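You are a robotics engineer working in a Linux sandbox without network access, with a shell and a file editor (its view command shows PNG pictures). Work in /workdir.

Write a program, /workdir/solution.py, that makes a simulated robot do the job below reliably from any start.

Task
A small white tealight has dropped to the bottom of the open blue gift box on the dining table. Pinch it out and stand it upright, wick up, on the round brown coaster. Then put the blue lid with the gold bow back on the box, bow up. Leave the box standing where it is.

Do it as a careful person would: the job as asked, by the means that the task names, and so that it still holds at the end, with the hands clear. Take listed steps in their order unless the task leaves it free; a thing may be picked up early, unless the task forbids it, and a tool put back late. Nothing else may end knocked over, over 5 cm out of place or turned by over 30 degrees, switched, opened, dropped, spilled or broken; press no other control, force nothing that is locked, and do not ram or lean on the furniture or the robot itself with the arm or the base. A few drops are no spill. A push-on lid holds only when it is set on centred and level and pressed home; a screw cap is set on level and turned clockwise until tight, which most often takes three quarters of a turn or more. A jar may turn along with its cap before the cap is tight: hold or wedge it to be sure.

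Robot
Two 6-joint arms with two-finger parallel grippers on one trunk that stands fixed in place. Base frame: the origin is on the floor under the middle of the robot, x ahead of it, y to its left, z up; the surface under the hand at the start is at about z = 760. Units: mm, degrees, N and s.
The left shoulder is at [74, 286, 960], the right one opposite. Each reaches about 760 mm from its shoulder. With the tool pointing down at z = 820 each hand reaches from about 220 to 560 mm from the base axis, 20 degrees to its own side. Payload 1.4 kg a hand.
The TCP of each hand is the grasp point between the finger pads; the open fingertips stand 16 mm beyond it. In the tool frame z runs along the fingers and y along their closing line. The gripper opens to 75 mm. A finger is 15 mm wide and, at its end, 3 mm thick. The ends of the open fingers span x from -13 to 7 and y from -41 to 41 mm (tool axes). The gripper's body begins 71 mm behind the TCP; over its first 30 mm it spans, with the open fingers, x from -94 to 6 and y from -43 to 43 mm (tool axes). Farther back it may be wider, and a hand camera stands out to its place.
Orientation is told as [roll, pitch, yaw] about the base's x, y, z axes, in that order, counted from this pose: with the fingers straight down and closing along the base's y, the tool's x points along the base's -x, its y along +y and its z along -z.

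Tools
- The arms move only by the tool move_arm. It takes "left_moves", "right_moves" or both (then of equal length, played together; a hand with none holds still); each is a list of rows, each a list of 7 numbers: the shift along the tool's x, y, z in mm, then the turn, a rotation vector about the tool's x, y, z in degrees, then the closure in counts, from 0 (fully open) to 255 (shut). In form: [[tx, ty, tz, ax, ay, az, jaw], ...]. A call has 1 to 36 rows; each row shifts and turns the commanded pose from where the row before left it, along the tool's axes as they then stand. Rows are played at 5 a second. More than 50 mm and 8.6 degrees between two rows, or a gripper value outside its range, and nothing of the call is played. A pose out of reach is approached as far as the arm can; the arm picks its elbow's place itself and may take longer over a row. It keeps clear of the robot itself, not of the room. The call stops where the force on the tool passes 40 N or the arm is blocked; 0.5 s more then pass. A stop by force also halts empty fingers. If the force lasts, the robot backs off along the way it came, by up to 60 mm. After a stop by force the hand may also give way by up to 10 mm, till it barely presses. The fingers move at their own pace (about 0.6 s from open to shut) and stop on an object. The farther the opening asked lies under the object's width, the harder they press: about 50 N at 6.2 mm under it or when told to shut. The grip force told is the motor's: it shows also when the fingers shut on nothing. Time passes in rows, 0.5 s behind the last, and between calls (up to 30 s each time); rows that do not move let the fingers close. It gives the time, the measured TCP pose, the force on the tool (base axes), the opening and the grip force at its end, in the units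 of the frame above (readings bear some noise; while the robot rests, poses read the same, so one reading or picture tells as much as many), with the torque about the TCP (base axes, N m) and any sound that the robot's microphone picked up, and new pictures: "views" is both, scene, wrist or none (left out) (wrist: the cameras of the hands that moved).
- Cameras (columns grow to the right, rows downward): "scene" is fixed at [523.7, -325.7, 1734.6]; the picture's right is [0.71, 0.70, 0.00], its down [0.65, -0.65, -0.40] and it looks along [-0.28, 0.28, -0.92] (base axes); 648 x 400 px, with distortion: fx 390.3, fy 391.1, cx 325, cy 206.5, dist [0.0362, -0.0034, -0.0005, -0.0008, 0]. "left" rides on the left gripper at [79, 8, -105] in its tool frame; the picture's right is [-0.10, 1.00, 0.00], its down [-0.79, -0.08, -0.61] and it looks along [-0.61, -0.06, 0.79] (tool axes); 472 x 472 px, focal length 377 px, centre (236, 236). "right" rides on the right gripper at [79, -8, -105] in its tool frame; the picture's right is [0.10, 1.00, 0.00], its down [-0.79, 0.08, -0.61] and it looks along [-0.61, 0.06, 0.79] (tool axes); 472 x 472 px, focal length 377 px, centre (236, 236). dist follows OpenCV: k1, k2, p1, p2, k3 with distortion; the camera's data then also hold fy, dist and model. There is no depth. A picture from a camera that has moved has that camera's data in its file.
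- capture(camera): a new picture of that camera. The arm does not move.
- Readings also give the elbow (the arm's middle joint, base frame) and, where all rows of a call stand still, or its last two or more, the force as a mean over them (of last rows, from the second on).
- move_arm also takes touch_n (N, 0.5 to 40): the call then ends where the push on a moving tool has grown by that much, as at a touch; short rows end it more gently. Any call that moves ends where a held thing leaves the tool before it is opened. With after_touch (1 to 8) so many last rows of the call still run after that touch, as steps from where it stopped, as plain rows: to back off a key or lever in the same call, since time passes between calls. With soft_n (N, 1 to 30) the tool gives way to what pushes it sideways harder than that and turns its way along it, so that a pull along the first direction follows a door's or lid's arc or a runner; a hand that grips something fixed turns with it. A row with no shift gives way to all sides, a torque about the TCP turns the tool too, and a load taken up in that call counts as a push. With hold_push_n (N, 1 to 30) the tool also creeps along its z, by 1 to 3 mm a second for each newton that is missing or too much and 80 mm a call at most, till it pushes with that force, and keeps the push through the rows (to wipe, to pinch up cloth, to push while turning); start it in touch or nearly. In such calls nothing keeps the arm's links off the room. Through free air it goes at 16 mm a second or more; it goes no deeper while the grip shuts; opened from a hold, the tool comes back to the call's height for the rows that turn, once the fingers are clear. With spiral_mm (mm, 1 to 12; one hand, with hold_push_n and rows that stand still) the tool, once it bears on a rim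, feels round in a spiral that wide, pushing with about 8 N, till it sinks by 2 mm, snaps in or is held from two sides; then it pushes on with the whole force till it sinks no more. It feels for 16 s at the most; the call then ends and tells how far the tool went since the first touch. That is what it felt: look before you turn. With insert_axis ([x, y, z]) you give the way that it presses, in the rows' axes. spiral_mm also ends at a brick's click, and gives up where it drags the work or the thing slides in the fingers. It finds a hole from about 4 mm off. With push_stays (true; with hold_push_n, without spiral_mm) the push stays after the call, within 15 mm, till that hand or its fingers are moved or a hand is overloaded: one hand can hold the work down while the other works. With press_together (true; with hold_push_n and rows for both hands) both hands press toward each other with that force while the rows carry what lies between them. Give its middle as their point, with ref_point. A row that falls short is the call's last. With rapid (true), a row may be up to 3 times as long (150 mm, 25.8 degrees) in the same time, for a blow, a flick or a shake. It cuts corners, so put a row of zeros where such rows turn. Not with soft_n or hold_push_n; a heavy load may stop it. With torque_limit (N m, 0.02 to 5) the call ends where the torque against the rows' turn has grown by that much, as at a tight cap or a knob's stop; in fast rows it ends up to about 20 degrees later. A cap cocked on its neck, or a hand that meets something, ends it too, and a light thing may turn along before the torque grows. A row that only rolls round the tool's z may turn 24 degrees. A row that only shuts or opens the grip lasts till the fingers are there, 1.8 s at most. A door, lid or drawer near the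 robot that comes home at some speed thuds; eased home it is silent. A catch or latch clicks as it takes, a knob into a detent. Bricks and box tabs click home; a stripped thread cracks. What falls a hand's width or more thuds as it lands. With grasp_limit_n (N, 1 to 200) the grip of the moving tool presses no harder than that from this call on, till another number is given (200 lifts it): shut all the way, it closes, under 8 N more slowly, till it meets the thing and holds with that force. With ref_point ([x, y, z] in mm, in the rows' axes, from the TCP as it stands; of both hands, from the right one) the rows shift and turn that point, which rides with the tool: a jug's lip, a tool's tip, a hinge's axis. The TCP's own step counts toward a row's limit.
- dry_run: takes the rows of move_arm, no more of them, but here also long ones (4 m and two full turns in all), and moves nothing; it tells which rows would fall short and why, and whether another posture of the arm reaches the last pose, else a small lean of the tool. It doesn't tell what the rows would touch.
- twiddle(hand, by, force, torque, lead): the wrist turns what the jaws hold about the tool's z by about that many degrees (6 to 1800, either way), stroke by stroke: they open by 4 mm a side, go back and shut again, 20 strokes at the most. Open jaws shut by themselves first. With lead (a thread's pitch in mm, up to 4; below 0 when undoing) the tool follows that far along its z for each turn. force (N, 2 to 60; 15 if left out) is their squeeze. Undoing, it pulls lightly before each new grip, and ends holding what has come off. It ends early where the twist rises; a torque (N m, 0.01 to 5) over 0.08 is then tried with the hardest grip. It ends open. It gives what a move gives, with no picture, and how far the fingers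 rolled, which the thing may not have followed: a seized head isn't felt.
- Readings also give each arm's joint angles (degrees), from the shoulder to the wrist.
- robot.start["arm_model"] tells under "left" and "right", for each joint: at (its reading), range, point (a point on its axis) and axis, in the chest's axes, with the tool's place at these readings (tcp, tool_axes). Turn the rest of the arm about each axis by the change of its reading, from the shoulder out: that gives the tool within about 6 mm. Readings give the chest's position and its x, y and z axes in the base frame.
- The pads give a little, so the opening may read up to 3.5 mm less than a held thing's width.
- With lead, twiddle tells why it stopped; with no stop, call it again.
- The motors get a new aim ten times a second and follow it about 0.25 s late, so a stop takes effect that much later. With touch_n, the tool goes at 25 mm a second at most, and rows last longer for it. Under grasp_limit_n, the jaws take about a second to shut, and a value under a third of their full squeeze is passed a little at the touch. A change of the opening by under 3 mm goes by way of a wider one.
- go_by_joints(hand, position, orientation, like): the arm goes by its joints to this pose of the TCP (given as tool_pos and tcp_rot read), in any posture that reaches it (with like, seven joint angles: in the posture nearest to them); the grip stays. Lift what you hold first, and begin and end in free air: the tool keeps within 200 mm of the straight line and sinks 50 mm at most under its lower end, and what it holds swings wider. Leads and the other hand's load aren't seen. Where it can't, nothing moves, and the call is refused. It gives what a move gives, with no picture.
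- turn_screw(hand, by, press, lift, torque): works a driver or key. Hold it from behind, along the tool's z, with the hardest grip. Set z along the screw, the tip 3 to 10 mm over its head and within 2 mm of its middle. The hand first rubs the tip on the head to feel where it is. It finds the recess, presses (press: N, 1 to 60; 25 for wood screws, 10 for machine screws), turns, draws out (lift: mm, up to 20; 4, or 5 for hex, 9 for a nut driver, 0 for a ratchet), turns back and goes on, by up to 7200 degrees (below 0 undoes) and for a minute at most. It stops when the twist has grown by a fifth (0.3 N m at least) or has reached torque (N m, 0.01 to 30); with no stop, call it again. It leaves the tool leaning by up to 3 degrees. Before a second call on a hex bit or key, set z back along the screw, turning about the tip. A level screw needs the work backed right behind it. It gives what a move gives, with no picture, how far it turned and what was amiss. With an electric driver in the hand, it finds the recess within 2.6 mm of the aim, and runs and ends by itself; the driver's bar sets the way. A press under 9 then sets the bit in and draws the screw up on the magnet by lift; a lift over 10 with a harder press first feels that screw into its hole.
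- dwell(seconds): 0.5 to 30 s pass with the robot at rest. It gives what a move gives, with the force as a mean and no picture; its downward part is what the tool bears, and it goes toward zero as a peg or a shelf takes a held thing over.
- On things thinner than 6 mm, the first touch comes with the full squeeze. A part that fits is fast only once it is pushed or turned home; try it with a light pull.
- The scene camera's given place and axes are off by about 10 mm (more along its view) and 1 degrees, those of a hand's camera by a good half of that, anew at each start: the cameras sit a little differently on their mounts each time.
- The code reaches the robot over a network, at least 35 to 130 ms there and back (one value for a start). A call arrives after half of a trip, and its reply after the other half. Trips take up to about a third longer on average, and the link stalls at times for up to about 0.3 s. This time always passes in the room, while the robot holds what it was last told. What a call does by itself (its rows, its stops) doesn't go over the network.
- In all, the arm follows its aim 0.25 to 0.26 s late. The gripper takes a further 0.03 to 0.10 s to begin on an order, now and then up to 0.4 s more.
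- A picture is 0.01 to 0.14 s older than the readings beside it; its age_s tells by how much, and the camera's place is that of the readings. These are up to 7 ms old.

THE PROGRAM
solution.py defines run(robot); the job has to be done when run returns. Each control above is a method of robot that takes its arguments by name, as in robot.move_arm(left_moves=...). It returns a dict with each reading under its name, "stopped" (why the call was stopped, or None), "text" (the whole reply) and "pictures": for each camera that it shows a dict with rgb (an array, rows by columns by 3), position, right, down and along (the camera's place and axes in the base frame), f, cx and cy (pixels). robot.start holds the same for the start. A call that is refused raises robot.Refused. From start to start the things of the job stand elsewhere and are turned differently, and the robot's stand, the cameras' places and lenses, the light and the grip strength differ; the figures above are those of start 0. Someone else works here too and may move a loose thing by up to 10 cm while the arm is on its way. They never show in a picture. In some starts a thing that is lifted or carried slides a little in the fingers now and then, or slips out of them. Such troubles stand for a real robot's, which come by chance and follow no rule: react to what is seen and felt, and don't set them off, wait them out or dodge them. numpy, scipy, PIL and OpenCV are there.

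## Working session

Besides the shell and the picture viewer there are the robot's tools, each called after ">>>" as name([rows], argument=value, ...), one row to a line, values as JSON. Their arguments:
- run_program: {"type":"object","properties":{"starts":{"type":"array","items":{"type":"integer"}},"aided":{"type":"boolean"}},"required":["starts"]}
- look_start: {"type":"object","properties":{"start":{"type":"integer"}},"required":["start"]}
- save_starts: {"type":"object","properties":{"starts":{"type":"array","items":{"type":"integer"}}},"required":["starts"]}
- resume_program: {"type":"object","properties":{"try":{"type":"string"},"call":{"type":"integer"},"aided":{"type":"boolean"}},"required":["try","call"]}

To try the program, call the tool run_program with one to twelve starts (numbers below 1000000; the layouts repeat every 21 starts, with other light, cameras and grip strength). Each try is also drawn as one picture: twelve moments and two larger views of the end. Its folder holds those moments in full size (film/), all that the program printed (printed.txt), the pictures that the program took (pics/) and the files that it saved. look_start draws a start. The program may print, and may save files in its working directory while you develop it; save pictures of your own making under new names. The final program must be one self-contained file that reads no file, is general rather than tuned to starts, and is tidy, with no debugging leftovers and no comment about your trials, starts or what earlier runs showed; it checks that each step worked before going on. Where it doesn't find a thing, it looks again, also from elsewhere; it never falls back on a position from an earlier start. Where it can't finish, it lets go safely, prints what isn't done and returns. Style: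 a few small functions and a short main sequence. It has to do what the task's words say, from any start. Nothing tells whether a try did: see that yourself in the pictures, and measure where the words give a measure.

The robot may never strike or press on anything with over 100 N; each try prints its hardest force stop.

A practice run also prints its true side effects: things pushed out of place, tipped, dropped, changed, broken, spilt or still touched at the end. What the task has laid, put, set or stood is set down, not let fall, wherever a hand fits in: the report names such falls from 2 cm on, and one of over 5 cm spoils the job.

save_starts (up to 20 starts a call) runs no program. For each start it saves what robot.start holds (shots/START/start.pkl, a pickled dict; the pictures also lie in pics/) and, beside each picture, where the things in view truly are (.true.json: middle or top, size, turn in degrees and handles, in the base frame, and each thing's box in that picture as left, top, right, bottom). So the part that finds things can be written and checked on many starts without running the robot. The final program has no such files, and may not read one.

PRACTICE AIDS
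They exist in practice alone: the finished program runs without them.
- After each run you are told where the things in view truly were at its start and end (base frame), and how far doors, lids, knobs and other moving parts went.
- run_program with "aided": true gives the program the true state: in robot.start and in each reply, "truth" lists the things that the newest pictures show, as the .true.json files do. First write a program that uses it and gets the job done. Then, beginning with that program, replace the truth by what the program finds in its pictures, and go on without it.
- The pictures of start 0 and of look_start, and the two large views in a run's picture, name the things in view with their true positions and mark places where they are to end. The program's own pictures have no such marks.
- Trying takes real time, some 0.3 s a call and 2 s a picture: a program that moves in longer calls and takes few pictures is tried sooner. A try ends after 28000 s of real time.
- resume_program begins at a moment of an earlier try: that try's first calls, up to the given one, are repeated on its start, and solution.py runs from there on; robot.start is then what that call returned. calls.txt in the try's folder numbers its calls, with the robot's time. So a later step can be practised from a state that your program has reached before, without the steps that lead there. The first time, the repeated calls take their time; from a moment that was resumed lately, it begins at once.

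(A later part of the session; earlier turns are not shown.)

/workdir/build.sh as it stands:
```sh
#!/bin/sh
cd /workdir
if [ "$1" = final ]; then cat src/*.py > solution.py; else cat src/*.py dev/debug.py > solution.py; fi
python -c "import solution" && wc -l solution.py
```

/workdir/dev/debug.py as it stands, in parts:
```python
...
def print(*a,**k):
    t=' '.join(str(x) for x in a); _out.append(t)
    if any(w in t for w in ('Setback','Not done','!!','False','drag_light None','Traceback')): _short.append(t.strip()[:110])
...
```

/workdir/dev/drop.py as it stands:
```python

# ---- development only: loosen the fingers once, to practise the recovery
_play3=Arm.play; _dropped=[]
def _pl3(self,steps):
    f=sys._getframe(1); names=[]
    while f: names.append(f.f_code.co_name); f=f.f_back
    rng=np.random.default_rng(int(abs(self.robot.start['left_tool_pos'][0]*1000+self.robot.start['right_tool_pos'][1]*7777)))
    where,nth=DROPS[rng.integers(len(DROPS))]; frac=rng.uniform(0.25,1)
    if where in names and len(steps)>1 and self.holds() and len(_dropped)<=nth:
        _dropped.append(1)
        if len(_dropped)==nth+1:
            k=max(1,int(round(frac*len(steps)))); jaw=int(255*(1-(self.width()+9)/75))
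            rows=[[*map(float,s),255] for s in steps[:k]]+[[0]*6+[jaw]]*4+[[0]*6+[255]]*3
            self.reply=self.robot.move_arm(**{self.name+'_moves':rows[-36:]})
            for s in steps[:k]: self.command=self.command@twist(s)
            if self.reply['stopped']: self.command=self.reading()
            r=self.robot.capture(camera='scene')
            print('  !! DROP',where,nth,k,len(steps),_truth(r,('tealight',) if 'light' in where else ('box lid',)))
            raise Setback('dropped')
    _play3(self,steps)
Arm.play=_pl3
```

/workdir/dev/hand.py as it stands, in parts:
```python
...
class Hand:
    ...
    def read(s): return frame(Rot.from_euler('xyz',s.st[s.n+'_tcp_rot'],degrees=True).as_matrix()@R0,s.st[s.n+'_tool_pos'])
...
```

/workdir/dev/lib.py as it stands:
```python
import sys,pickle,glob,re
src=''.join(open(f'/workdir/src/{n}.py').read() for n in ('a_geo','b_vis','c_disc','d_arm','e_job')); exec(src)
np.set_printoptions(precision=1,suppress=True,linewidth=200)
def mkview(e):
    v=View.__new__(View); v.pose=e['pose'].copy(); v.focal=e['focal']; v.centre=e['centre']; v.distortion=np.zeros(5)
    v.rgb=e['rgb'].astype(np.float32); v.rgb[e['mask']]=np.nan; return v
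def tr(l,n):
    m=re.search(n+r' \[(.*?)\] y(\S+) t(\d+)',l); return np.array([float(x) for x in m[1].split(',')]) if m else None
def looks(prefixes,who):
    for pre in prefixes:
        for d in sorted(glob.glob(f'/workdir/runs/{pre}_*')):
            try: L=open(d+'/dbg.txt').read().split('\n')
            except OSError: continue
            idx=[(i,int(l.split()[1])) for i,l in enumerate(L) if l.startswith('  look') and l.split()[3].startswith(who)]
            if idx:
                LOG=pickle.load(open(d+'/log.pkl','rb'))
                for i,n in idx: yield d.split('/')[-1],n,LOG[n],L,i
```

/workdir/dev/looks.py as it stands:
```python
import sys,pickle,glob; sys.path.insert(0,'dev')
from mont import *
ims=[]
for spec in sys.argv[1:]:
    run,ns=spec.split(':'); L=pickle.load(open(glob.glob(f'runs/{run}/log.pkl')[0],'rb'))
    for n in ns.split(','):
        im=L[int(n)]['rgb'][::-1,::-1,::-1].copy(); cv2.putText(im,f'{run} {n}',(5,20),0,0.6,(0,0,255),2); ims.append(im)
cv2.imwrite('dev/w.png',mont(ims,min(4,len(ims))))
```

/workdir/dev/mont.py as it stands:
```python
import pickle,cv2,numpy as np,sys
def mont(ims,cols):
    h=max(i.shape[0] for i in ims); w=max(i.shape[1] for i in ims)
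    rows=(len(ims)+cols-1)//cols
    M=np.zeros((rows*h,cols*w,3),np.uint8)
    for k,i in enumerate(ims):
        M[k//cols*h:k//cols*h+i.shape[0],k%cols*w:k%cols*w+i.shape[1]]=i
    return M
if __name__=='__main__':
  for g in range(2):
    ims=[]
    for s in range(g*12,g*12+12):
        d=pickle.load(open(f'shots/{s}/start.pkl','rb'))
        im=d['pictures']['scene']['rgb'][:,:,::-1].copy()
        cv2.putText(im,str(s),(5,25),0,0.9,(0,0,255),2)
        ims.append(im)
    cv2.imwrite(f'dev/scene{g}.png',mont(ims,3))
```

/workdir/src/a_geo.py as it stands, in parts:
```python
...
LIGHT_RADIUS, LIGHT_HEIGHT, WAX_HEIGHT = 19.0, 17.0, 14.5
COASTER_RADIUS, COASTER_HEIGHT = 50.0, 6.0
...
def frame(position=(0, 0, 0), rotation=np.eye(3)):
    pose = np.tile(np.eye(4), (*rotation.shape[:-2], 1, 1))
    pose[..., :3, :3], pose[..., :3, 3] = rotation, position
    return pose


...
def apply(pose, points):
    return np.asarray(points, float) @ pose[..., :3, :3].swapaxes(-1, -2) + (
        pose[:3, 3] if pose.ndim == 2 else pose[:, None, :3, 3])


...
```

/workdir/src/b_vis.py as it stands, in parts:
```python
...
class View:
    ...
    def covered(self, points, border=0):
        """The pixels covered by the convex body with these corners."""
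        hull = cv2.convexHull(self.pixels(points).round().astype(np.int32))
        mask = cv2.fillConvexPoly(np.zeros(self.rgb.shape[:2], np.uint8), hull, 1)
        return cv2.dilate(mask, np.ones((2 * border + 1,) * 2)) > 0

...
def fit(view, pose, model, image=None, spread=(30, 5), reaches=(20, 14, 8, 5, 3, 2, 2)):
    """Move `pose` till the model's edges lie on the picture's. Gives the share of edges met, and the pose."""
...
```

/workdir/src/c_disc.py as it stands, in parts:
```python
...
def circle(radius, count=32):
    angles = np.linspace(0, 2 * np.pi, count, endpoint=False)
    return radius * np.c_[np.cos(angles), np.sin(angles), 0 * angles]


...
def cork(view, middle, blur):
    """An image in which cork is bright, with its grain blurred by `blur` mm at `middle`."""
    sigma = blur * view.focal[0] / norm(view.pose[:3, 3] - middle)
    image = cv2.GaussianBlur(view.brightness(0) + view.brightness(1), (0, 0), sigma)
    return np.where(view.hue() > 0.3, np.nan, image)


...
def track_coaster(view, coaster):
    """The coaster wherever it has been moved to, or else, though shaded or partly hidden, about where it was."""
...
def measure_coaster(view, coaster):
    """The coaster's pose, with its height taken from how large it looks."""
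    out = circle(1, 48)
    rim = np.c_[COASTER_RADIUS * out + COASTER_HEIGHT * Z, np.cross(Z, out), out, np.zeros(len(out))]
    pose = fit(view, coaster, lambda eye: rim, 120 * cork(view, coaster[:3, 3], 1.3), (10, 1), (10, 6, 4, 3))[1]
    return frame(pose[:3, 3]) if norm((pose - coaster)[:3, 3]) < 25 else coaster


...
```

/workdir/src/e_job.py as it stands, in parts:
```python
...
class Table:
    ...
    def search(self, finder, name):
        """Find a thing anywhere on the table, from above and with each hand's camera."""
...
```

>>> run_program(starts=[83,87,90,91,92,93,94,95], aided=true)

```text
start 83: the program ran to its end; ended at 137 s after 109 calls; force stops 0; side effects: none; picture: runs/031_start83/film.png
truly, at the start (base frame, mm): tealight middle [570.0, 237.0, 772.0], turned -90.0 degrees; coaster top [530.0, 4.0, 766.0], turned -5.0 degrees; box lid middle [554.0, 503.0, 786.0], turned 23.0 degrees; gift box middle [570.0, 237.0, 808.0], turned -90.0 degrees; napkin ring middle [420.0, 117.0, 774.0], turned -90.0 degrees; coaster middle [530.0, 4.0, 763.0], turned -5.0 degrees
truly, at the end (base frame, mm): tealight middle [532.0, 5.0, 774.0], turned -118.0 degrees; coaster top [530.0, 4.0, 766.0], turned -5.0 degrees; box lid middle [572.0, 235.0, 857.0], turned 0.0 degrees; napkin ring middle [420.0, 117.0, 774.0], turned -90.0 degrees; coaster middle [530.0, 4.0, 763.0], turned -5.0 degrees
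!! DROP hook_lid 0 1 2 x lid [554.0, 246.0, 880.0] y2.0 t18; Setback: dropped

start 87: the program ran to its end; ended at 194 s after 156 calls; force stops 0; side effects: none; picture: runs/031_start87/film.png
truly, at the start (base frame, mm): tealight middle [520.0, -110.0, 772.0], turned -90.0 degrees; coaster top [589.0, -412.0, 766.0], turned -94.0 degrees; box lid middle [454.0, 143.0, 786.0], turned -23.0 degrees; gift box middle [520.0, -110.0, 808.0], turned -90.0 degrees; napkin ring middle [370.0, -230.0, 774.0], turned -90.0 degrees; coaster middle [589.0, -412.0, 763.0], turned -94.0 degrees
truly, at the end (base frame, mm): tealight middle [593.0, -410.0, 774.0], turned -103.0 degrees; coaster top [589.0, -412.0, 766.0], turned -94.0 degrees; box lid middle [523.0, -104.0, 857.0], turned 1.0 degrees; gift box middle [524.0, -104.0, 808.0], turned -90.0 degrees; napkin ring middle [370.0, -230.0, 774.0], turned -90.0 degrees; coaster middle [589.0, -412.0, 763.0], turned -94.0 degrees; jar lid middle [692.0, 450.0, 816.0], turned -10.0 degrees
Setback: the lid is not where it was; !! DROP hook_lid 0 2 2 x lid [504.0, -120.0, 880.0] y0.0 t18; Setback: dropped

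start 90: the program ran to its end; ended at 132 s after 105 calls; force stops 0; side effects: none; picture: runs/031_start90/film.png
truly, at the start (base frame, mm): tealight middle [520.0, -143.0, 772.0], turned -90.0 degrees; coaster top [561.0, -358.0, 766.0], turned 25.0 degrees; box lid middle [404.0, 117.0, 786.0], turned 60.0 degrees; gift box middle [520.0, -143.0, 808.0], turned -90.0 degrees; napkin ring middle [370.0, -263.0, 774.0], turned -90.0 degrees; coaster middle [561.0, -358.0, 763.0], turned 25.0 degrees
truly, at the end (base frame, mm): tealight middle [547.0, -359.0, 774.0], turned -101.0 degrees; coaster top [561.0, -358.0, 766.0], turned 25.0 degrees; box lid middle [521.0, -140.0, 857.0], turned 2.0 degrees; gift box middle [521.0, -141.0, 808.0], turned -89.0 degrees; napkin ring middle [370.0, -263.0, 774.0], turned -90.0 degrees; coaster middle [561.0, -358.0, 763.0], turned 25.0 degrees
!! DROP hook_lid 0 1 2 x lid [509.0, -135.0, 881.0] y2.0 t17; Setback: dropped

start 91: the program ran to its end; ended at 134 s after 112 calls; force stops 0; side effects: none; picture: runs/031_start91/film.png
truly, at the start (base frame, mm): tealight middle [470.0, 151.0, 772.0], turned -90.0 degrees; coaster top [404.0, -117.0, 766.0], turned 112.0 degrees; box lid middle [329.0, 377.0, 786.0], turned 39.0 degrees; gift box middle [470.0, 151.0, 808.0], turned -90.0 degrees; coaster middle [404.0, -117.0, 763.0], turned 112.0 degrees; napkin ring middle [320.0, 31.0, 774.0], turned -90.0 degrees
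truly, at the end (base frame, mm): tealight middle [406.0, -117.0, 774.0], turned -140.0 degrees; coaster top [404.0, -117.0, 766.0], turned 112.0 degrees; box lid middle [468.0, 154.0, 857.0], turned -1.0 degrees; coaster middle [404.0, -117.0, 763.0], turned 112.0 degrees; napkin ring middle [320.0, 31.0, 774.0], turned -90.0 degrees; small snowy fir tree middle [735.0, 324.0, 950.0], turned -115.0 degrees
!! DROP hook_lid 2 2 3 x lid [463.0, 156.0, 873.0] y1.0 t12; Setback: dropped

start 92: the program ran to its end; ended at 129 s after 99 calls; force stops 0; side effects: none; picture: runs/031_start92/film.png
truly, at the start (base frame, mm): tealight middle [470.0, -133.0, 772.0], turned -90.0 degrees; coaster top [418.0, -371.0, 766.0], turned -49.0 degrees; box lid middle [407.0, 178.0, 786.0], turned 169.0 degrees; gift box middle [470.0, -133.0, 808.0], turned -90.0 degrees; napkin ring middle [320.0, -253.0, 774.0], turned -90.0 degrees; coaster middle [418.0, -371.0, 763.0], turned -49.0 degrees
truly, at the end (base frame, mm): tealight middle [422.0, -373.0, 774.0], turned -101.0 degrees; coaster top [418.0, -371.0, 766.0], turned -49.0 degrees; box lid middle [473.0, -129.0, 857.0], turned 1.0 degrees; gift box middle [474.0, -129.0, 808.0], turned -89.0 degrees; napkin ring middle [320.0, -253.0, 774.0], turned -90.0 degrees; coaster middle [418.0, -371.0, 763.0], turned -49.0 degrees
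!! DROP hook_lid 0 1 2 x lid [460.0, -132.0, 869.0] y90.0 t12; Setback: dropped

start 93: the program ran to its end; ended at 119 s after 102 calls; force stops 0; side effects: none; picture: runs/031_start93/film.png
truly, at the start (base frame, mm): tealight middle [470.0, -57.0, 772.0], turned -90.0 degrees; coaster top [329.0, -302.0, 766.0], turned -96.0 degrees; box lid middle [343.0, 191.0, 786.0], turned -13.0 degrees; gift box middle [470.0, -57.0, 808.0], turned -90.0 degrees; napkin ring middle [320.0, -177.0, 774.0], turned -90.0 degrees; coaster middle [329.0, -302.0, 763.0], turned -96.0 degrees
truly, at the end (base frame, mm): tealight middle [329.0, -299.0, 774.0], turned -89.0 degrees; coaster top [329.0, -302.0, 766.0], turned -96.0 degrees; box lid middle [468.0, -54.0, 857.0], turned -1.0 degrees; gift box middle [469.0, -54.0, 808.0], turned -91.0 degrees; coaster middle [329.0, -302.0, 763.0], turned -96.0 degrees; napkin ring middle [320.0, -177.0, 774.0], turned -90.0 degrees; jar lid middle [642.0, 450.0, 816.0], turned -10.0 degrees; small snowy fir tree middle [735.0, 324.0, 950.0], turned -115.0 degrees
!! DROP hook_lid 0 1 3 x lid [470.0, -65.0, 869.0] y-1.0 t12; Setback: dropped

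start 94: the program ran to its end; ended at 127 s after 103 calls; force stops 0; side effects: none; picture: runs/031_start94/film.png
truly, at the start (base frame, mm): tealight middle [520.0, 170.0, 772.0], turned -90.0 degrees; coaster top [479.0, 1.0, 766.0], turned 153.0 degrees; box lid middle [441.0, 402.0, 786.0], turned -33.0 degrees; gift box middle [520.0, 170.0, 808.0], turned -90.0 degrees; napkin ring middle [370.0, 50.0, 774.0], turned -90.0 degrees; coaster middle [479.0, 1.0, 763.0], turned 153.0 degrees
truly, at the end (base frame, mm): tealight middle [481.0, -5.0, 774.0], turned -128.0 degrees; coaster top [479.0, 1.0, 766.0], turned 153.0 degrees; box lid middle [523.0, 166.0, 857.0], turned 0.0 degrees; napkin ring middle [370.0, 50.0, 774.0], turned -90.0 degrees; coaster middle [479.0, 1.0, 763.0], turned 153.0 degrees; jar lid middle [692.0, 450.0, 816.0], turned -10.0 degrees
!! DROP hook_lid 0 3 3 x lid [502.0, 179.0, 880.0] y1.0 t18; Setback: dropped

start 95: the program ran to its end; ended at 126 s after 106 calls; force stops 0; side effects: none; picture: runs/031_start95/film.png
truly, at the start (base frame, mm): tealight middle [520.0, -196.0, 772.0], turned -90.0 degrees; coaster top [469.0, -428.0, 766.0], turned 5.0 degrees; box lid middle [436.0, 78.0, 786.0], turned 39.0 degrees; gift box middle [520.0, -196.0, 808.0], turned -90.0 degrees; napkin ring middle [370.0, -316.0, 774.0], turned -90.0 degrees; coaster middle [469.0, -428.0, 763.0], turned 5.0 degrees
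truly, at the end (base frame, mm): tealight middle [472.0, -430.0, 774.0], turned -109.0 degrees; coaster top [469.0, -428.0, 766.0], turned 5.0 degrees; box lid middle [523.0, -194.0, 857.0], turned 1.0 degrees; gift box middle [524.0, -194.0, 808.0], turned -89.0 degrees; napkin ring middle [370.0, -316.0, 774.0], turned -90.0 degrees; coaster middle [469.0, -428.0, 763.0], turned 5.0 degrees; jar lid middle [692.0, 400.0, 816.0], turned -10.0 degrees
!! DROP hook_lid 1 1 3 x lid [506.0, -204.0, 881.0] y0.0 t16; Setback: dropped
```

```bash
cd /workdir; grep -n -A14 'watch<place_light' runs/031_start90/dbg.txt | head -24 | cut -c1-250; python dev/looks.py 031_start90:4,5; grep -n -B12 -A3 'Setback: the lid is not' runs/031_start87/dbg.txt | cut -c1-230
```

```text
31:  move r watch<place_light<stand_light t=31 [ 467.8 -350.6  902.6] y-10 t25 m98 miss [-1.2 -1.8 -1.2] w 36.2
32:  look 4 r watch<place_light<stand_light mount 0.98 light [477.0, -347.0, 890.0] y-101.0 t1 | x lid [404.0, 117.0, 786.0] y60.0 t0 | t box [520.0, -143.0, 808.0] y-90.0 t0 | aster [561.0, -358.0, 763.0] y25.0 t0
33-    find_coaster [ 538.8 -361.2  760. ] y-0.0 s0.0
34-  move r travel<place_light<stand_light t=32 [ 531.9 -360.   910. ] y-10 t25 m65 miss [-2.6  0.7  0.4] w 36.2
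35-  move r travel<place_light<stand_light t=34 [ 531.9 -360.   837. ] y-10 t25 m91 miss [-0.2  0.6  1.2] w 36.2
36-  look 5 r place_light<stand_light<attempt mount 0.98 light [542.0, -353.0, 826.0] y-101.0 t1 | x lid [404.0, 117.0, 786.0] y60.0 t0 | t box [520.0, -143.0, 808.0] y-90.0 t0 | aster [561.0, -358.0, 763.0] y25.0 t0
37-    find_coaster None
38-    find_coaster [ 539.8 -363.2  760. ] y-0.0 s0.0
39-    measure_coaster [ 543.4 -366.1  757.6] y-0.0 s0.0
40-  move r place_light<stand_light<attempt t=36 [ 536.6 -364.9  799.6] y-10 t25 m95 miss [-1.8 -1.  -1.8] w 36.2
41-  move r place_light<stand_light<attempt t=37 [ 536.6 -364.9  784.6] y-10 t25 m97 miss [-0.5 -0.6  2.1] w 36.2
42-  grip r 54 -> 54.3
43-  move r watch<light_stands<stand_light t=41 [ 520.6 -363.   900. ] y-8 t12 m25 miss [1.4 1.  4.9] w 75.1
44-  look 6 r watch<light_stands<stand_light mount 0.98 light [547.0, -359.0, 774.0] y-101.0 t0 | x lid [404.0, 117.0, 786.0] y60.0 t0 | t box [520.0, -143.0, 808.0] y-90.0 t0 | aster [561.0, -358.0, 763.0] y25.0 t0
45-    find_coaster [ 541.6 -363.   760. ] y-0.0 s0.0
46-    find_light [ 531.8 -362.6  766. ] y-0.0 s0.0
62-  look 9 l watch<locate_lid<shut_box mount 0.97 light [593.0, -410.0, 774.0] y-103.0 t0 | x lid [454.0, 143.0, 786.0] y-23.0 t0 | t box [520.0, -110.0, 808.0] y-90.0 t0 | aster [589.0, -412.0, 763.0] y-94.0 t0
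63-    track lid_edges 1.00 [444.1 146.1 757.3] y-19.9 s1.3
64-    correct l [ 0.   0.  -2.7  0.8  1.   0. ] => [-7.5  8.8 -3. ] [-0.8  2.4  5.8]
65-    plan_lid ('left', 25, '[444.1 146.1 760. ] y30.0 s0.0')
66-  move l watch<take_lid<shut_box t=61 [402.5 161.1 902.3] y-20 t20 m99 miss [ 1.6 -0.1  0.1] w 75.1
67-  look 10 l watch<take_lid<shut_box mount 0.97 light [593.0, -410.0, 774.0] y-103.0 t0 | x lid [454.0, 143.0, 786.0] y-23.0 t0 | t box [520.0, -110.0, 808.0] y-90.0 t0 | aster [589.0, -412.0, 763.0] y-94.0 t0
68-    track lid_edges 0.99 [444.  148.4 760.9] y-19.5 s0.3
69-    correct l [ 0.   0.   0.9  0.3 -0.1 -0. ] => [-6.2 10.1 -3.8] [-1.   2.7  5.8]
70-  move l travel<take_lid<shut_box t=62 [437.9 150.6 910. ] y-20 t25 m105 miss [-0.1 -0.8  0.2] w 75.1
71-  move l travel<take_lid<shut_box t=63 [437.9 150.6 843.6] y-20 t25 m134 miss [0.1 0.5 1.2] w 75.1
72-  look 11 l take_lid<shut_box<attempt mount 0.97 light [593.0, -410.0, 774.0] y-103.0 t0 | x lid [468.0, 209.0, 786.0] y-22.0 t0 | t box [520.0, -110.0, 808.0] y-90.0 t0 | aster [589.0, -412.0, 763.0] y-94.0 t0
73-    track lid_edges 0.29 None
74:Setback: the lid is not where it was
75-  move l park<retreat<clear t=67 [286.  336.6 956.4] y6 t12 m58 miss [ 2.6 -0.3 -0.5] w 75.1
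76-    track lid_edges 1.00 [465.9 222.7 776.3] y-21.0 s1.1
77-    track box_edges 0.74 [ 515.3 -111.5  788.9] y0.1 s4.2
```

View /workdir/dev/w.png

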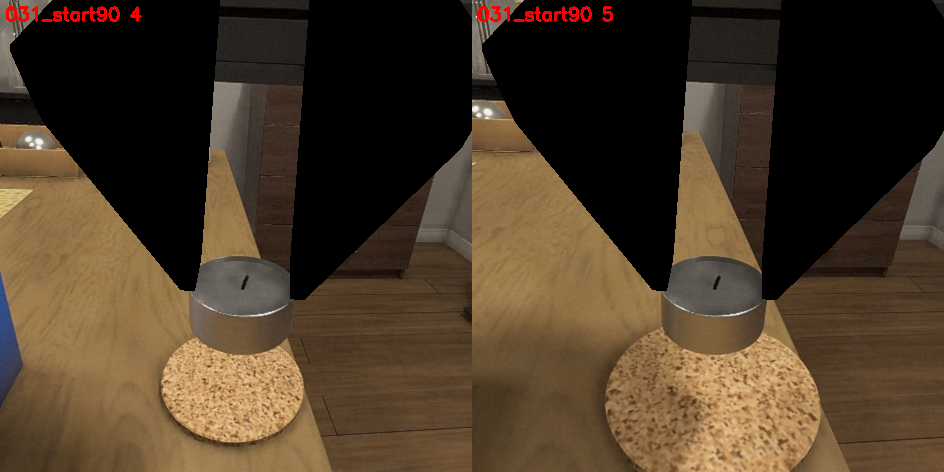

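```bash
cd /workdir; cat > dev/c7.py <<'E'
exec(open('dev/lib.py').read())
out=[]
def mc2(view,coaster,reaches=(10,6,4,3)):
    out = circle(1, 48)
    rim = np.c_[COASTER_RADIUS * out + COASTER_HEIGHT * Z, np.cross(Z, out), out, np.zeros(len(out))]
    image, sight = 120 * cork(view, coaster[:3, 3], 1.3), (coaster - view.pose)[:3, 3]
    share,pose = max((fit(view, frame(farther * sight) @ coaster, lambda eye: rim, image, (10, 1), reaches) for farther in (0,0.06,-0.06,0.12)),key=lambda r:r[0])
    return share,(frame(pose[:3, 3]) if norm((pose - coaster)[:3, 3]) < 30 else coaster)
for name,n,e,L,i in looks(['011','014','015','021','022','023','028','029','031'],'place_light<stand_light'):
    lt,ct=tr(L[i],'light'),tr(L[i],'aster')
    if lt is None or ct is None or lt[2]<790: continue
    prev=[re.search(r'find_coaster \[(.*?)\]',l) for l in L[:i]]; prev=[m for m in prev if m][-1]
    c0=frame([float(x) for x in prev[1].split()])
    mid=apply(e['tool'],(-2,0,12)); row=[]
    v=mkview(e); v.rgb[v.covered(mid+np.vstack([circle(LIGHT_RADIUS+3)+h*Z for h in (-13,10)]))]=np.nan
    c=track_coaster(v,c0)
    m=measure_coaster(v,c); sh,m2=mc2(v,c)
    row=[*(m[:3,3]-mid-(ct-lt)+[0,0,9.7]),*(m2[:3,3]-mid-(ct-lt)+[0,0,9.7]),sh*10]
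    out.append(row)
    if np.abs(row[:6]).max()>4.5: print(name,n,np.array(row))
out=np.array(out); print(len(out)); print(np.mean(out,0)); print(np.std(out,0)); print(np.max(abs(out),0))
E
python dev/c7.py
```

```text
011_start23 5 [ 0.5 -4.8 -1.   0.5 -4.8 -1.   4.2]
014_start40 5 [ 1.2 -2.5  6.   1.2 -2.5  6.   8.9]
014_start44 5 [-0.  -4.5  0.2 -0.  -4.5  0.2  4.2]
023_start65 5 [ 0.6 -4.8 -1.8 -0.2 -3.6 -1.1  5.7]
028_start84 10 [-1.2  1.3  4.2  7.1 -0.8 -3.   2.4]
028_start86 5 [ 0.4 -5.4  0.5 -0.  -4.5  1.   5.3]
028_start90 5 [-5.4 -0.4  4.9  0.1  1.2 -1.8  5.7]
029_start90 5 [-6.3  2.1 -7.7 -6.3  2.1 -7.7  5.4]
029_start90 11 [-2.5  0.4  7.2  3.   2.2  0.7  4.8]
031_start90 5 [-5.9  1.8 -8.1 -5.9  1.8 -8.1  5.1]
84
[ 0.6 -0.8  0.2  0.8 -0.8 -0.1  6.4]
[1.9 1.9 2.2 1.9 1.8 1.9 1.7]
[ 6.3  5.4  8.1  7.1  4.8  8.1 10. ]
```

```bash
cd /workdir; rm -rf old/src_031; cp -r src old/src_031; ./build.sh; (echo "DROPS=[('place_light',0),('place_light',1),('place_light',2),('seat_lid',0)]"; cat dev/drop.py) >> solution.py
```

```text
1119 solution.py
```

>>> run_program(starts=[28,29,30,31,32,33,34,35,36,37], aided=true)

```text
start 28: the program ran to its end; ended at 136 s after 110 calls; force stops 0; side effects: none; picture: runs/032_start28/film.png
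truly, at the start (base frame, mm): tealight middle [470.0, 151.0, 772.0], turned -90.0 degrees; coaster top [404.0, -117.0, 766.0], turned 112.0 degrees; box lid middle [329.0, 377.0, 786.0], turned 39.0 degrees; gift box middle [470.0, 151.0, 808.0], turned -90.0 degrees; coaster middle [404.0, -117.0, 763.0], turned 112.0 degrees; napkin ring middle [320.0, 31.0, 774.0], turned -90.0 degrees
truly, at the end (base frame, mm): tealight middle [409.0, -115.0, 774.0], turned -112.0 degrees; coaster top [404.0, -117.0, 766.0], turned 112.0 degrees; box lid middle [473.0, 146.0, 857.0], turned 0.0 degrees; gift box middle [474.0, 146.0, 808.0], turned -90.0 degrees; coaster middle [404.0, -117.0, 763.0], turned 112.0 degrees; napkin ring middle [320.0, 31.0, 774.0], turned -90.0 degrees; small snowy fir tree middle [735.0, 324.0, 950.0], turned -115.0 degrees
!! DROP place_light 2 4 4 light [407.0, -124.0, 774.0] y-141.0 t0; Setback: dropped

start 29: the program ran to its end; ended at 172 s after 131 calls; force stops 0; side effects: none; picture: runs/032_start29/film.png
truly, at the start (base frame, mm): tealight middle [470.0, -133.0, 772.0], turned -90.0 degrees; coaster top [418.0, -371.0, 766.0], turned -49.0 degrees; box lid middle [407.0, 178.0, 786.0], turned 169.0 degrees; gift box middle [470.0, -133.0, 808.0], turned -90.0 degrees; napkin ring middle [320.0, -253.0, 774.0], turned -90.0 degrees; coaster middle [418.0, -371.0, 763.0], turned -49.0 degrees; jar lid middle [642.0, 450.0, 816.0], turned -10.0 degrees
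truly, at the end (base frame, mm): tealight middle [425.0, -371.0, 774.0], turned -101.0 degrees; coaster top [418.0, -371.0, 766.0], turned -49.0 degrees; box lid middle [473.0, -131.0, 857.0], turned 1.0 degrees; gift box middle [474.0, -131.0, 808.0], turned -89.0 degrees; napkin ring middle [320.0, -253.0, 774.0], turned -90.0 degrees; coaster middle [418.0, -371.0, 763.0], turned -49.0 degrees
!! DROP seat_lid 0 9 16 x lid [437.0, 19.0, 833.0] y132.0 t36; Setback: dropped

start 30: the program ran to its end; ended at 133 s after 111 calls; force stops 0; side effects: tealight was dropped, not set down; picture: runs/032_start30/film.png
truly, at the start (base frame, mm): tealight middle [470.0, -57.0, 772.0], turned -90.0 degrees; coaster top [329.0, -302.0, 766.0], turned -96.0 degrees; box lid middle [343.0, 191.0, 786.0], turned -13.0 degrees; gift box middle [470.0, -57.0, 808.0], turned -90.0 degrees; napkin ring middle [320.0, -177.0, 774.0], turned -90.0 degrees; coaster middle [329.0, -302.0, 763.0], turned -96.0 degrees
truly, at the end (base frame, mm): tealight middle [337.0, -301.0, 774.0], turned -62.0 degrees; coaster top [330.0, -302.0, 766.0], turned -96.0 degrees; box lid middle [472.0, -60.0, 857.0], turned 0.0 degrees; gift box middle [472.0, -60.0, 808.0], turned -90.0 degrees; coaster middle [330.0, -302.0, 763.0], turned -96.0 degrees; napkin ring middle [320.0, -177.0, 774.0], turned -90.0 degrees; jar lid middle [642.0, 450.0, 816.0], turned -10.0 degrees
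!! DROP place_light 1 2 3 light [333.0, -327.0, 774.0] y-64.0 t0; Setback: dropped

start 31: the program ran to its end; ended at 146 s after 115 calls; force stops 0; side effects: none; picture: runs/032_start31/film.png
truly, at the start (base frame, mm): tealight middle [520.0, 170.0, 772.0], turned -90.0 degrees; coaster top [479.0, 1.0, 766.0], turned 153.0 degrees; box lid middle [441.0, 402.0, 786.0], turned -33.0 degrees; gift box middle [520.0, 170.0, 808.0], turned -90.0 degrees; napkin ring middle [370.0, 50.0, 774.0], turned -90.0 degrees; coaster middle [479.0, 1.0, 763.0], turned 153.0 degrees
truly, at the end (base frame, mm): tealight middle [481.0, 0.0, 774.0], turned -97.0 degrees; coaster top [479.0, 1.0, 766.0], turned 153.0 degrees; box lid middle [522.0, 166.0, 857.0], turned -1.0 degrees; napkin ring middle [370.0, 50.0, 774.0], turned -90.0 degrees; coaster middle [479.0, 1.0, 763.0], turned 153.0 degrees; jar lid middle [692.0, 450.0, 816.0], turned -10.0 degrees
!! DROP place_light 2 3 4 light [483.0, -11.0, 774.0] y-129.0 t0; Setback: dropped

start 32: the program ran to its end; ended at 146 s after 114 calls; force stops 0; side effects: none; picture: runs/032_start32/film.png
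truly, at the start (base frame, mm): tealight middle [520.0, -196.0, 772.0], turned -90.0 degrees; coaster top [469.0, -428.0, 766.0], turned 5.0 degrees; box lid middle [436.0, 78.0, 786.0], turned 39.0 degrees; gift box middle [520.0, -196.0, 808.0], turned -90.0 degrees; napkin ring middle [370.0, -316.0, 774.0], turned -90.0 degrees; coaster middle [469.0, -428.0, 763.0], turned 5.0 degrees
truly, at the end (base frame, mm): tealight middle [470.0, -433.0, 774.0], turned -129.0 degrees; coaster top [469.0, -428.0, 766.0], turned 5.0 degrees; box lid middle [523.0, -195.0, 857.0], turned 1.0 degrees; gift box middle [524.0, -194.0, 808.0], turned -89.0 degrees; napkin ring middle [370.0, -316.0, 774.0], turned -90.0 degrees; coaster middle [469.0, -428.0, 763.0], turned 5.0 degrees; jar lid middle [692.0, 400.0, 816.0], turned -10.0 degrees
!! DROP place_light 2 3 4 light [474.0, -436.0, 774.0] y-110.0 t0; Setback: dropped

start 33: the program ran to its end; ended at 244 s after 204 calls; force stops 0; side effects: none; picture: runs/032_start33/film.png
truly, at the start (base frame, mm): tealight middle [536.0, 0.0, 772.0], turned -90.0 degrees; coaster top [625.0, -285.0, 766.0], turned -2.0 degrees; box lid middle [504.0, 328.0, 786.0], turned 74.0 degrees; gift box middle [536.0, 0.0, 808.0], turned -90.0 degrees; napkin ring middle [386.0, -120.0, 774.0], turned -90.0 degrees; coaster middle [625.0, -285.0, 763.0], turned -2.0 degrees
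truly, at the end (base frame, mm): tealight middle [627.0, -288.0, 774.0], turned -85.0 degrees; coaster top [626.0, -285.0, 766.0], turned -2.0 degrees; box lid middle [539.0, -6.0, 857.0], turned -1.0 degrees; gift box middle [540.0, -6.0, 808.0], turned -91.0 degrees; napkin ring middle [386.0, -120.0, 774.0], turned -90.0 degrees; coaster middle [626.0, -285.0, 763.0], turned -2.0 degrees
pinch_light False; Setback: the tealight has gone; drag_light None; drag_light None; drag_light None; !! DROP seat_lid 0 15 18 x lid [515.0, 157.0, 786.0] y38.0 t0; Setback: dropped

start 34: the program ran to its end; ended at 136 s after 113 calls; force stops 0; side effects: tealight was dropped, not set down; picture: runs/032_start34/film.png
truly, at the start (base frame, mm): tealight middle [470.0, 145.0, 772.0], turned -90.0 degrees; coaster top [345.0, -79.0, 766.0], turned 108.0 degrees; box lid middle [458.0, 462.0, 786.0], turned 118.0 degrees; gift box middle [470.0, 145.0, 808.0], turned -90.0 degrees; coaster middle [345.0, -79.0, 763.0], turned 108.0 degrees; napkin ring middle [320.0, 25.0, 774.0], turned -90.0 degrees; jar lid middle [642.0, 500.0, 816.0], turned -10.0 degrees
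truly, at the end (base frame, mm): tealight middle [347.0, -78.0, 774.0], turned -102.0 degrees; coaster top [345.0, -79.0, 766.0], turned 108.0 degrees; box lid middle [475.0, 138.0, 857.0], turned 179.0 degrees; gift box middle [476.0, 137.0, 808.0], turned -91.0 degrees; coaster middle [345.0, -79.0, 763.0], turned 108.0 degrees; napkin ring middle [320.0, 25.0, 774.0], turned -90.0 degrees; jar lid middle [642.0, 500.0, 816.0], turned -10.0 degrees
!! DROP place_light 2 1 4 light [352.0, -86.0, 774.0] y-141.0 t0; Setback: dropped

start 35: the program ran to its end; ended at 165 s after 114 calls; force stops 0; side effects: gift box lid was dropped, not set down; picture: runs/032_start35/film.png
truly, at the start (base frame, mm): tealight middle [520.0, -34.0, 772.0], turned -90.0 degrees; coaster top [482.0, -285.0, 766.0], turned -150.0 degrees; box lid middle [416.0, 226.0, 786.0], turned -20.0 degrees; gift box middle [520.0, -34.0, 808.0], turned -90.0 degrees; napkin ring middle [370.0, -154.0, 774.0], turned -90.0 degrees; coaster middle [482.0, -285.0, 763.0], turned -150.0 degrees
truly, at the end (base frame, mm): tealight middle [484.0, -284.0, 774.0], turned -86.0 degrees; coaster top [482.0, -285.0, 766.0], turned -149.0 degrees; box lid middle [513.0, 167.0, 787.0], turned -7.0 degrees; gift box middle [520.0, -34.0, 808.0], turned -90.0 degrees; napkin ring middle [370.0, -154.0, 774.0], turned -90.0 degrees; coaster middle [482.0, -285.0, 763.0], turned -149.0 degrees
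!! DROP seat_lid 0 11 15 x lid [513.0, 167.0, 787.0] y-7.0 t160; Setback: dropped; Setback: the lid is not where it was; Setback: the lid is not where it was; Setback: the lid is not where it was; Setback: the lid is not where it was; Setback: the lid is not where it was; Not done: the lid is not on the box.

start 36: the program ran to its end; ended at 148 s after 125 calls; force stops 0; side effects: tealight was dropped, not set down; picture: runs/032_start36/film.png
truly, at the start (base frame, mm): tealight middle [520.0, 192.0, 772.0], turned -90.0 degrees; coaster top [469.0, -104.0, 766.0], turned 157.0 degrees; box lid middle [505.0, 431.0, 786.0], turned -38.0 degrees; gift box middle [520.0, 192.0, 808.0], turned -90.0 degrees; coaster middle [469.0, -104.0, 763.0], turned 157.0 degrees; napkin ring middle [370.0, 72.0, 774.0], turned -90.0 degrees
truly, at the end (base frame, mm): tealight middle [473.0, -103.0, 774.0], turned -100.0 degrees; coaster top [469.0, -104.0, 766.0], turned 157.0 degrees; box lid middle [523.0, 187.0, 857.0], turned 0.0 degrees; gift box middle [524.0, 186.0, 808.0], turned -90.0 degrees; napkin ring middle [370.0, 72.0, 774.0], turned -90.0 degrees; coaster middle [469.0, -104.0, 763.0], turned 157.0 degrees; jar lid middle [692.0, 450.0, 816.0], turned -10.0 degrees
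pinch_light False; !! DROP place_light 1 3 4 light [474.0, -89.0, 774.0] y-133.0 t0; Setback: dropped

start 37: the program ran to its end; ended at 138 s after 112 calls; force stops 0; side effects: none; picture: runs/032_start37/film.png
truly, at the start (base frame, mm): tealight middle [520.0, -52.0, 772.0], turned -90.0 degrees; coaster top [526.0, -242.0, 766.0], turned 148.0 degrees; box lid middle [461.0, 97.0, 786.0], turned 90.0 degrees; gift box middle [520.0, -52.0, 808.0], turned -90.0 degrees; napkin ring middle [370.0, -172.0, 774.0], turned -90.0 degrees; coaster middle [526.0, -242.0, 763.0], turned 148.0 degrees
truly, at the end (base frame, mm): tealight middle [529.0, -243.0, 774.0], turned -72.0 degrees; coaster top [526.0, -242.0, 766.0], turned 148.0 degrees; box lid middle [522.0, -54.0, 857.0], turned 180.0 degrees; gift box middle [522.0, -54.0, 808.0], turned -90.0 degrees; napkin ring middle [370.0, -172.0, 774.0], turned -90.0 degrees; coaster middle [526.0, -242.0, 763.0], turned 148.0 degrees
!! DROP place_light 2 2 4 light [523.0, -242.0, 774.0] y-81.0 t0; Setback: dropped
```

```bash
cd /workdir; sed -n 1,135p runs/032_start33/dbg.txt | cut -c1-150 | grep -v 'correct\|park'
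```

```text
    track box_edges 0.92 [536.9  -1.  754.6] y-0.4 s1.6
  move r watch<survey<stand_light t=7 [472.7 -41.3 960.7] y32 t20 m26 miss [ 0.1 -0.6  1.9] w 74.9
  look 0 r watch<survey<stand_light mount 1.00 light [536.0, 0.0, 772.0] y-90.0 t0 | x lid [504.0, 328.0, 786.0] y74.0 t0 | t box [536.0, 0.0, 808.0] 
    track box_edges 0.95 [538.5  -3.3 760.3] y-1.0 s1.4
  move l watch<survey<stand_light t=12 [474.3  37.4 961. ] y-32 t20 m23 miss [-0.3  1.2  0.9] w 74.9
  look 1 l watch<survey<stand_light mount 0.95 light [536.0, 0.0, 772.0] y-90.0 t0 | x lid [504.0, 328.0, 786.0] y74.0 t0 | t box [536.0, 0.0, 808.0] 
    track box_edges 0.89 [533.4 -23.8 771. ] y-3.0 s4.3
    find_coaster [ 623.8 -281.2  760. ] y-0.0 s0.0
  move r watch<look_into_box<locate_light t=18 [498.4 -22.4 922.1] y-1 t18 m19 miss [-1.3  1.3  2.6] w 74.9
  look 2 r watch<look_into_box<locate_light mount 1.00 light [536.0, 0.0, 772.0] y-90.0 t0 | x lid [504.0, 328.0, 786.0] y74.0 t0 | t box [536.0, 0.0,
    track box_edges 0.84 [538.1  -2.7 760.4] y-0.9 s0.5
    find_light [ 0.7 -0.1  4. ] y-0.0 s0.0
  move r watch<look_into_box<look_at_light t=19 [498.  -21.8 922.1] y-1 t18 m20 miss [-0.3  0.2 -4.4] w 74.9
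  look 3 r watch<look_into_box<look_at_light mount 1.00 light [536.0, 0.0, 772.0] y-90.0 t0 | x lid [504.0, 328.0, 786.0] y74.0 t0 | t box [536.0, 0.0
    track box_edges 0.87 [540.2  -4.1 760.1] y-1.2 s0.2
    find_light [ 0.5 -0.5  4. ] y-0.0 s0.0
  move r travel<pinch_light<fetch_light t=21 [533.4  -4.5 910. ] y-1 t28 m0 miss [2.  2.7 2.8] w 47.9
  move r travel<pinch_light<fetch_light t=22 [533.4  -4.5 878.7] y-1 t28 m11 miss [3.5 1.3 2.9] w 47.9
  move r pinch_light<fetch_light<stand_light t=25 [533.4  -4.5 805.7] y-1 t28 m28 miss [-2.8 -0.3 -3.4] w 47.9
  move r pinch_light<fetch_light<stand_light t=26 [533.4  -4.5 783.7] y-1 t28 m32 miss [2.  1.4 2.5] w 47.9
  grip r 0 -> 0.0
  grip r 48 -> 47.2
    pinch_light False
  move r watch<look_into_box<locate_light t=32 [500.1 -23.  922.1] y-1 t18 m21 miss [ 1.8  0.8 -2.2] w 74.9
  look 4 r watch<look_into_box<locate_light mount 1.00 light [501.0, 36.0, 772.0] y-87.0 t0 | x lid [504.0, 328.0, 786.0] y74.0 t0 | t box [537.0, -3.
    track box_edges 0.71 [539.4  -7.  760.8] y-1.3 s0.2
    find_light None
  move r watch<look_into_box<locate_light t=34 [511.2 -45.4 920.8] y54 t22 m16 miss [1.4 1.5 3. ] w 74.9
  look 5 r watch<look_into_box<locate_light mount 1.00 light [501.0, 36.0, 772.0] y-87.0 t0 | x lid [504.0, 328.0, 786.0] y74.0 t0 | t box [537.0, -3.
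    track box_edges 0.87 [540.1  -8.2 758.9] y-1.4 s0.5
    find_light None
  move r watch<look_into_box<locate_light t=37 [501.5  -5.6 924.3] y-56 t10 m19 miss [-0.6  0.7 -2.3] w 74.9
  look 6 r watch<look_into_box<locate_light mount 1.00 light [501.0, 36.0, 772.0] y-87.0 t0 | x lid [504.0, 328.0, 786.0] y74.0 t0 | t box [537.0, -3.
    track box_edges 0.85 [540.6  -6.7 760.2] y-1.1 s0.8
    find_light None
    track box_edges 0.93 [539.2  -6.7 754. ] y-0.6 s1.6
    find_light None
    find_light None
  move l watch<search<locate_light t=42 [ 232.6  339.3 1008.3] y-8 t4 m11 miss [-0.3  1.2 -2.1] w 74.9
  look 7 l watch<search<locate_light mount 0.95 light [501.0, 36.0, 772.0] y-87.0 t0 | x lid [504.0, 328.0, 786.0] y74.0 t0 | t box [537.0, -3.0, 808.
    find_light None
    find_light None
  move r watch<search<locate_light t=45 [ 249.9 -323.7 1012.1] y-7 t-0 m10 miss [-0.5  0.4 -1. ] w 74.9
  look 8 r watch<search<locate_light mount 1.00 light [501.0, 36.0, 772.0] y-87.0 t0 | x lid [504.0, 328.0, 786.0] y74.0 t0 | t box [537.0, -3.0, 808.
    find_light None
    find_light None
  move l watch<search<locate_light t=48 [ 261.2  132.3 1012.4] y-40 t-0 m14 miss [ 1.2 -0.5  0.5] w 74.9
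  look 9 l watch<search<locate_light mount 0.95 light [501.0, 36.0, 772.0] y-87.0 t0 | x lid [504.0, 328.0, 786.0] y74.0 t0 | t box [537.0, -3.0, 808.
    find_light None
    find_light None
  move r watch<search<locate_light t=52 [ 247.8 -143.5 1008. ] y40 t4 m18 miss [-0.9  0.1  0.9] w 74.9
  look 10 r watch<search<locate_light mount 1.00 light [501.0, 36.0, 772.0] y-87.0 t0 | x lid [504.0, 328.0, 786.0] y74.0 t0 | t box [537.0, -3.0, 808
    find_light None
    find_light None
  move l watch<search<locate_light t=56 [ 247.7  456.5 1008.3] y40 t4 m12 miss [-0.5  0.9 -1.5] w 74.9
  look 11 l watch<search<locate_light mount 0.95 light [501.0, 36.0, 772.0] y-87.0 t0 | x lid [504.0, 328.0, 786.0] y74.0 t0 | t box [537.0, -3.0, 808
    find_light None
    find_light [253.3 429.2 760. ] y-0.0 s0.0
  move l watch<look_at_light<fetch_light t=60 [234.7 429.5 900. ] y-1 t10 m67 miss [ 0.3 -1.  -1.3] w 74.9
  look 12 l watch<look_at_light<fetch_light mount 0.95 light [501.0, 36.0, 772.0] y-87.0 t0 | x lid [504.0, 328.0, 786.0] y74.0 t0 | t box [537.0, -3.
    find_light None
  move l watch<look_at_light<fetch_light t=61 [282.9 428.6 900. ] y-1 t-15 m33 miss [ 0.6 -1.2  0.5] w 74.9
  look 13 l watch<look_at_light<fetch_light mount 0.95 light [501.0, 36.0, 772.0] y-87.0 t0 | x lid [504.0, 328.0, 786.0] y74.0 t0 | t box [537.0, -3.
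    find_light None
Setback: the tealight has gone
    track box_edges 0.93 [538.9  -6.6 754.4] y-0.6 s1.6
  move r watch<survey<stand_light t=67 [474.2 -46.2 960.7] y31 t20 m26 miss [-0.6  2.4  2.5] w 74.9
  look 14 r watch<survey<stand_light mount 1.00 light [501.0, 36.0, 772.0] y-87.0 t0 | x lid [504.0, 328.0, 786.0] y74.0 t0 | t box [537.0, -3.0, 808.
    track box_edges 0.91 [538.9  -7.5 759.4] y-1.2 s0.6
  move l watch<survey<stand_light t=72 [475.   33.6 961. ] y-33 t20 m32 miss [ 1.3 -0.8  1.8] w 74.9
  look 15 l watch<survey<stand_light mount 0.95 light [501.0, 36.0, 772.0] y-87.0 t0 | x lid [504.0, 328.0, 786.0] y74.0 t0 | t box [537.0, -3.0, 808.
    track box_edges 0.91 [539.8  -6.4 760. ] y-1.4 s0.3
    find_coaster [ 623.8 -281.2  760. ] y-0.0 s0.0
  move r watch<look_into_box<locate_light t=78 [498.8 -26.4 922.1] y-1 t18 m21 miss [-0.8  3.3  4.2] w 74.9
  look 16 r watch<look_into_box<locate_light mount 1.00 light [501.0, 36.0, 772.0] y-87.0 t0 | x lid [504.0, 328.0, 786.0] y74.0 t0 | t box [537.0, -3
    track box_edges 0.78 [538.4  -6.2 760.7] y-1.1 s0.6
    find_light None
  move r watch<look_into_box<locate_light t=81 [510.4 -44.7 920.8] y54 t22 m16 miss [-1.3  1.3  4.4] w 74.9
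  look 17 r watch<look_into_box<locate_light mount 1.00 light [501.0, 36.0, 772.0] y-87.0 t0 | x lid [504.0, 328.0, 786.0] y74.0 t0 | t box [537.0, -3
    track box_edges 0.88 [539.6  -8.3 759.3] y-1.3 s0.4
    find_light [-32.8  39.    4. ] y-0.0 s0.0
  move r watch<look_into_box<look_at_light t=84 [499.4 -27.2 922.1] y-1 t18 m19 miss [ 1.9 -3.2 -4.9] w 74.9
  look 18 r watch<look_into_box<look_at_light mount 1.00 light [501.0, 36.0, 772.0] y-87.0 t0 | x lid [504.0, 328.0, 786.0] y74.0 t0 | t box [537.0, -
    track box_edges 0.95 [538.8  -6.2 761.2] y-1.2 s0.7
    find_light None
  move r travel<drag_light<fetch_light t=85 [504.7  30.4 910. ] y-1 t10 m5 miss [-1.2  0.6  1.4] w 0.0
  move r travel<drag_light<fetch_light t=86 [504.7  30.4 820.9] y-1 t10 m29 miss [2.6 0.8 4.5] w 0.0
  move r drag_light<fetch_light<stand_light t=88 [504.7  30.4 799.9] y-1 t10 m32 miss [1.9 1.  2.9] w 0.0
  move r drag_light<fetch_light<stand_light t=92 [519.   21.3 798. ] y-1 t10 m29 miss [ 1.7 -2.5 -1.3] w 0.0
    drag_light None
  move r watch<look_into_box<locate_light t=95 [498.6 -25.1 922.1] y-1 t18 m22 miss [ 2.5  1.7 -1.9] w 74.9
  look 19 r watch<look_into_box<locate_light mount 1.00 light [512.0, 27.0, 772.0] y-87.0 t0 | x lid [504.0, 328.0, 786.0] y74.0 t0 | t box [538.0, -4
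    track box_edges 0.84 [540.   -6.3 759.8] y-0.6 s0.1
    find_light None
  move r watch<look_into_box<locate_light t=98 [512.3 -45.  920.8] y54 t22 m16 miss [0.9 2.4 2.9] w 74.9
  look 20 r watch<look_into_box<locate_light mount 1.00 light [512.0, 27.0, 772.0] y-87.0 t0 | x lid [504.0, 328.0, 786.0] y74.0 t0 | t box [538.0, -4
    track box_edges 0.87 [540.8  -8.9 759. ] y-1.1 s0.7
    find_light [-24.9  30.8   4. ] y-0.0 s0.0
  move r watch<look_into_box<look_at_light t=100 [494.6 -20.3 920.8] y14 t22 m16 miss [-0.   0.7  0.2] w 74.9
  look 21 r watch<look_into_box<look_at_light mount 1.00 light [512.0, 27.0, 772.0] y-87.0 t0 | x lid [504.0, 328.0, 786.0] y74.0 t0 | t box [538.0, -
    track box_edges 0.94 [540.5  -7.8 760.5] y-1.0 s0.5
    find_light None
  move r travel<drag_light<fetch_light t=102 [512.8  21.6 910. ] y14 t20 m10 miss [3.5 1.8 4.7] w 0.0
  move r travel<drag_light<fetch_light t=103 [512.8  21.6 821.4] y14 t20 m35 miss [0.9 1.  4.4] w 0.0
  move r drag_light<fetch_light<stand_light t=104 [512.8  21.6 800.4] y14 t20 m38 miss [2.3 1.3 5.4] w 0.0
  move r drag_light<fetch_light<stand_light t=109 [529.6  12.3 799.3] y15 t22 m36 miss [ 1.4 -3.9 -1.4] w 0.0
    drag_light None
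```

```bash
cd /workdir; python dev/looks.py 032_start33:4,5,6,17,19,11; ls runs/032_start33/pics | head -30
```

```text
000_left.json
000_left.png
000_right.json
000_right.png
000_scene.json
000_scene.png
003_scene.json
003_scene.png
005_right.json
005_right.png
009_left.json
009_left.png
012_scene.json
012_scene.png
014_right.json
014_right.png
016_right.json
016_right.png
029_right.json
029_right.png
032_right.json
032_right.png
035_right.json
035_right.png
037_scene.json
037_scene.png
038_scene.json
038_scene.png
040_left.json
040_left.png
```

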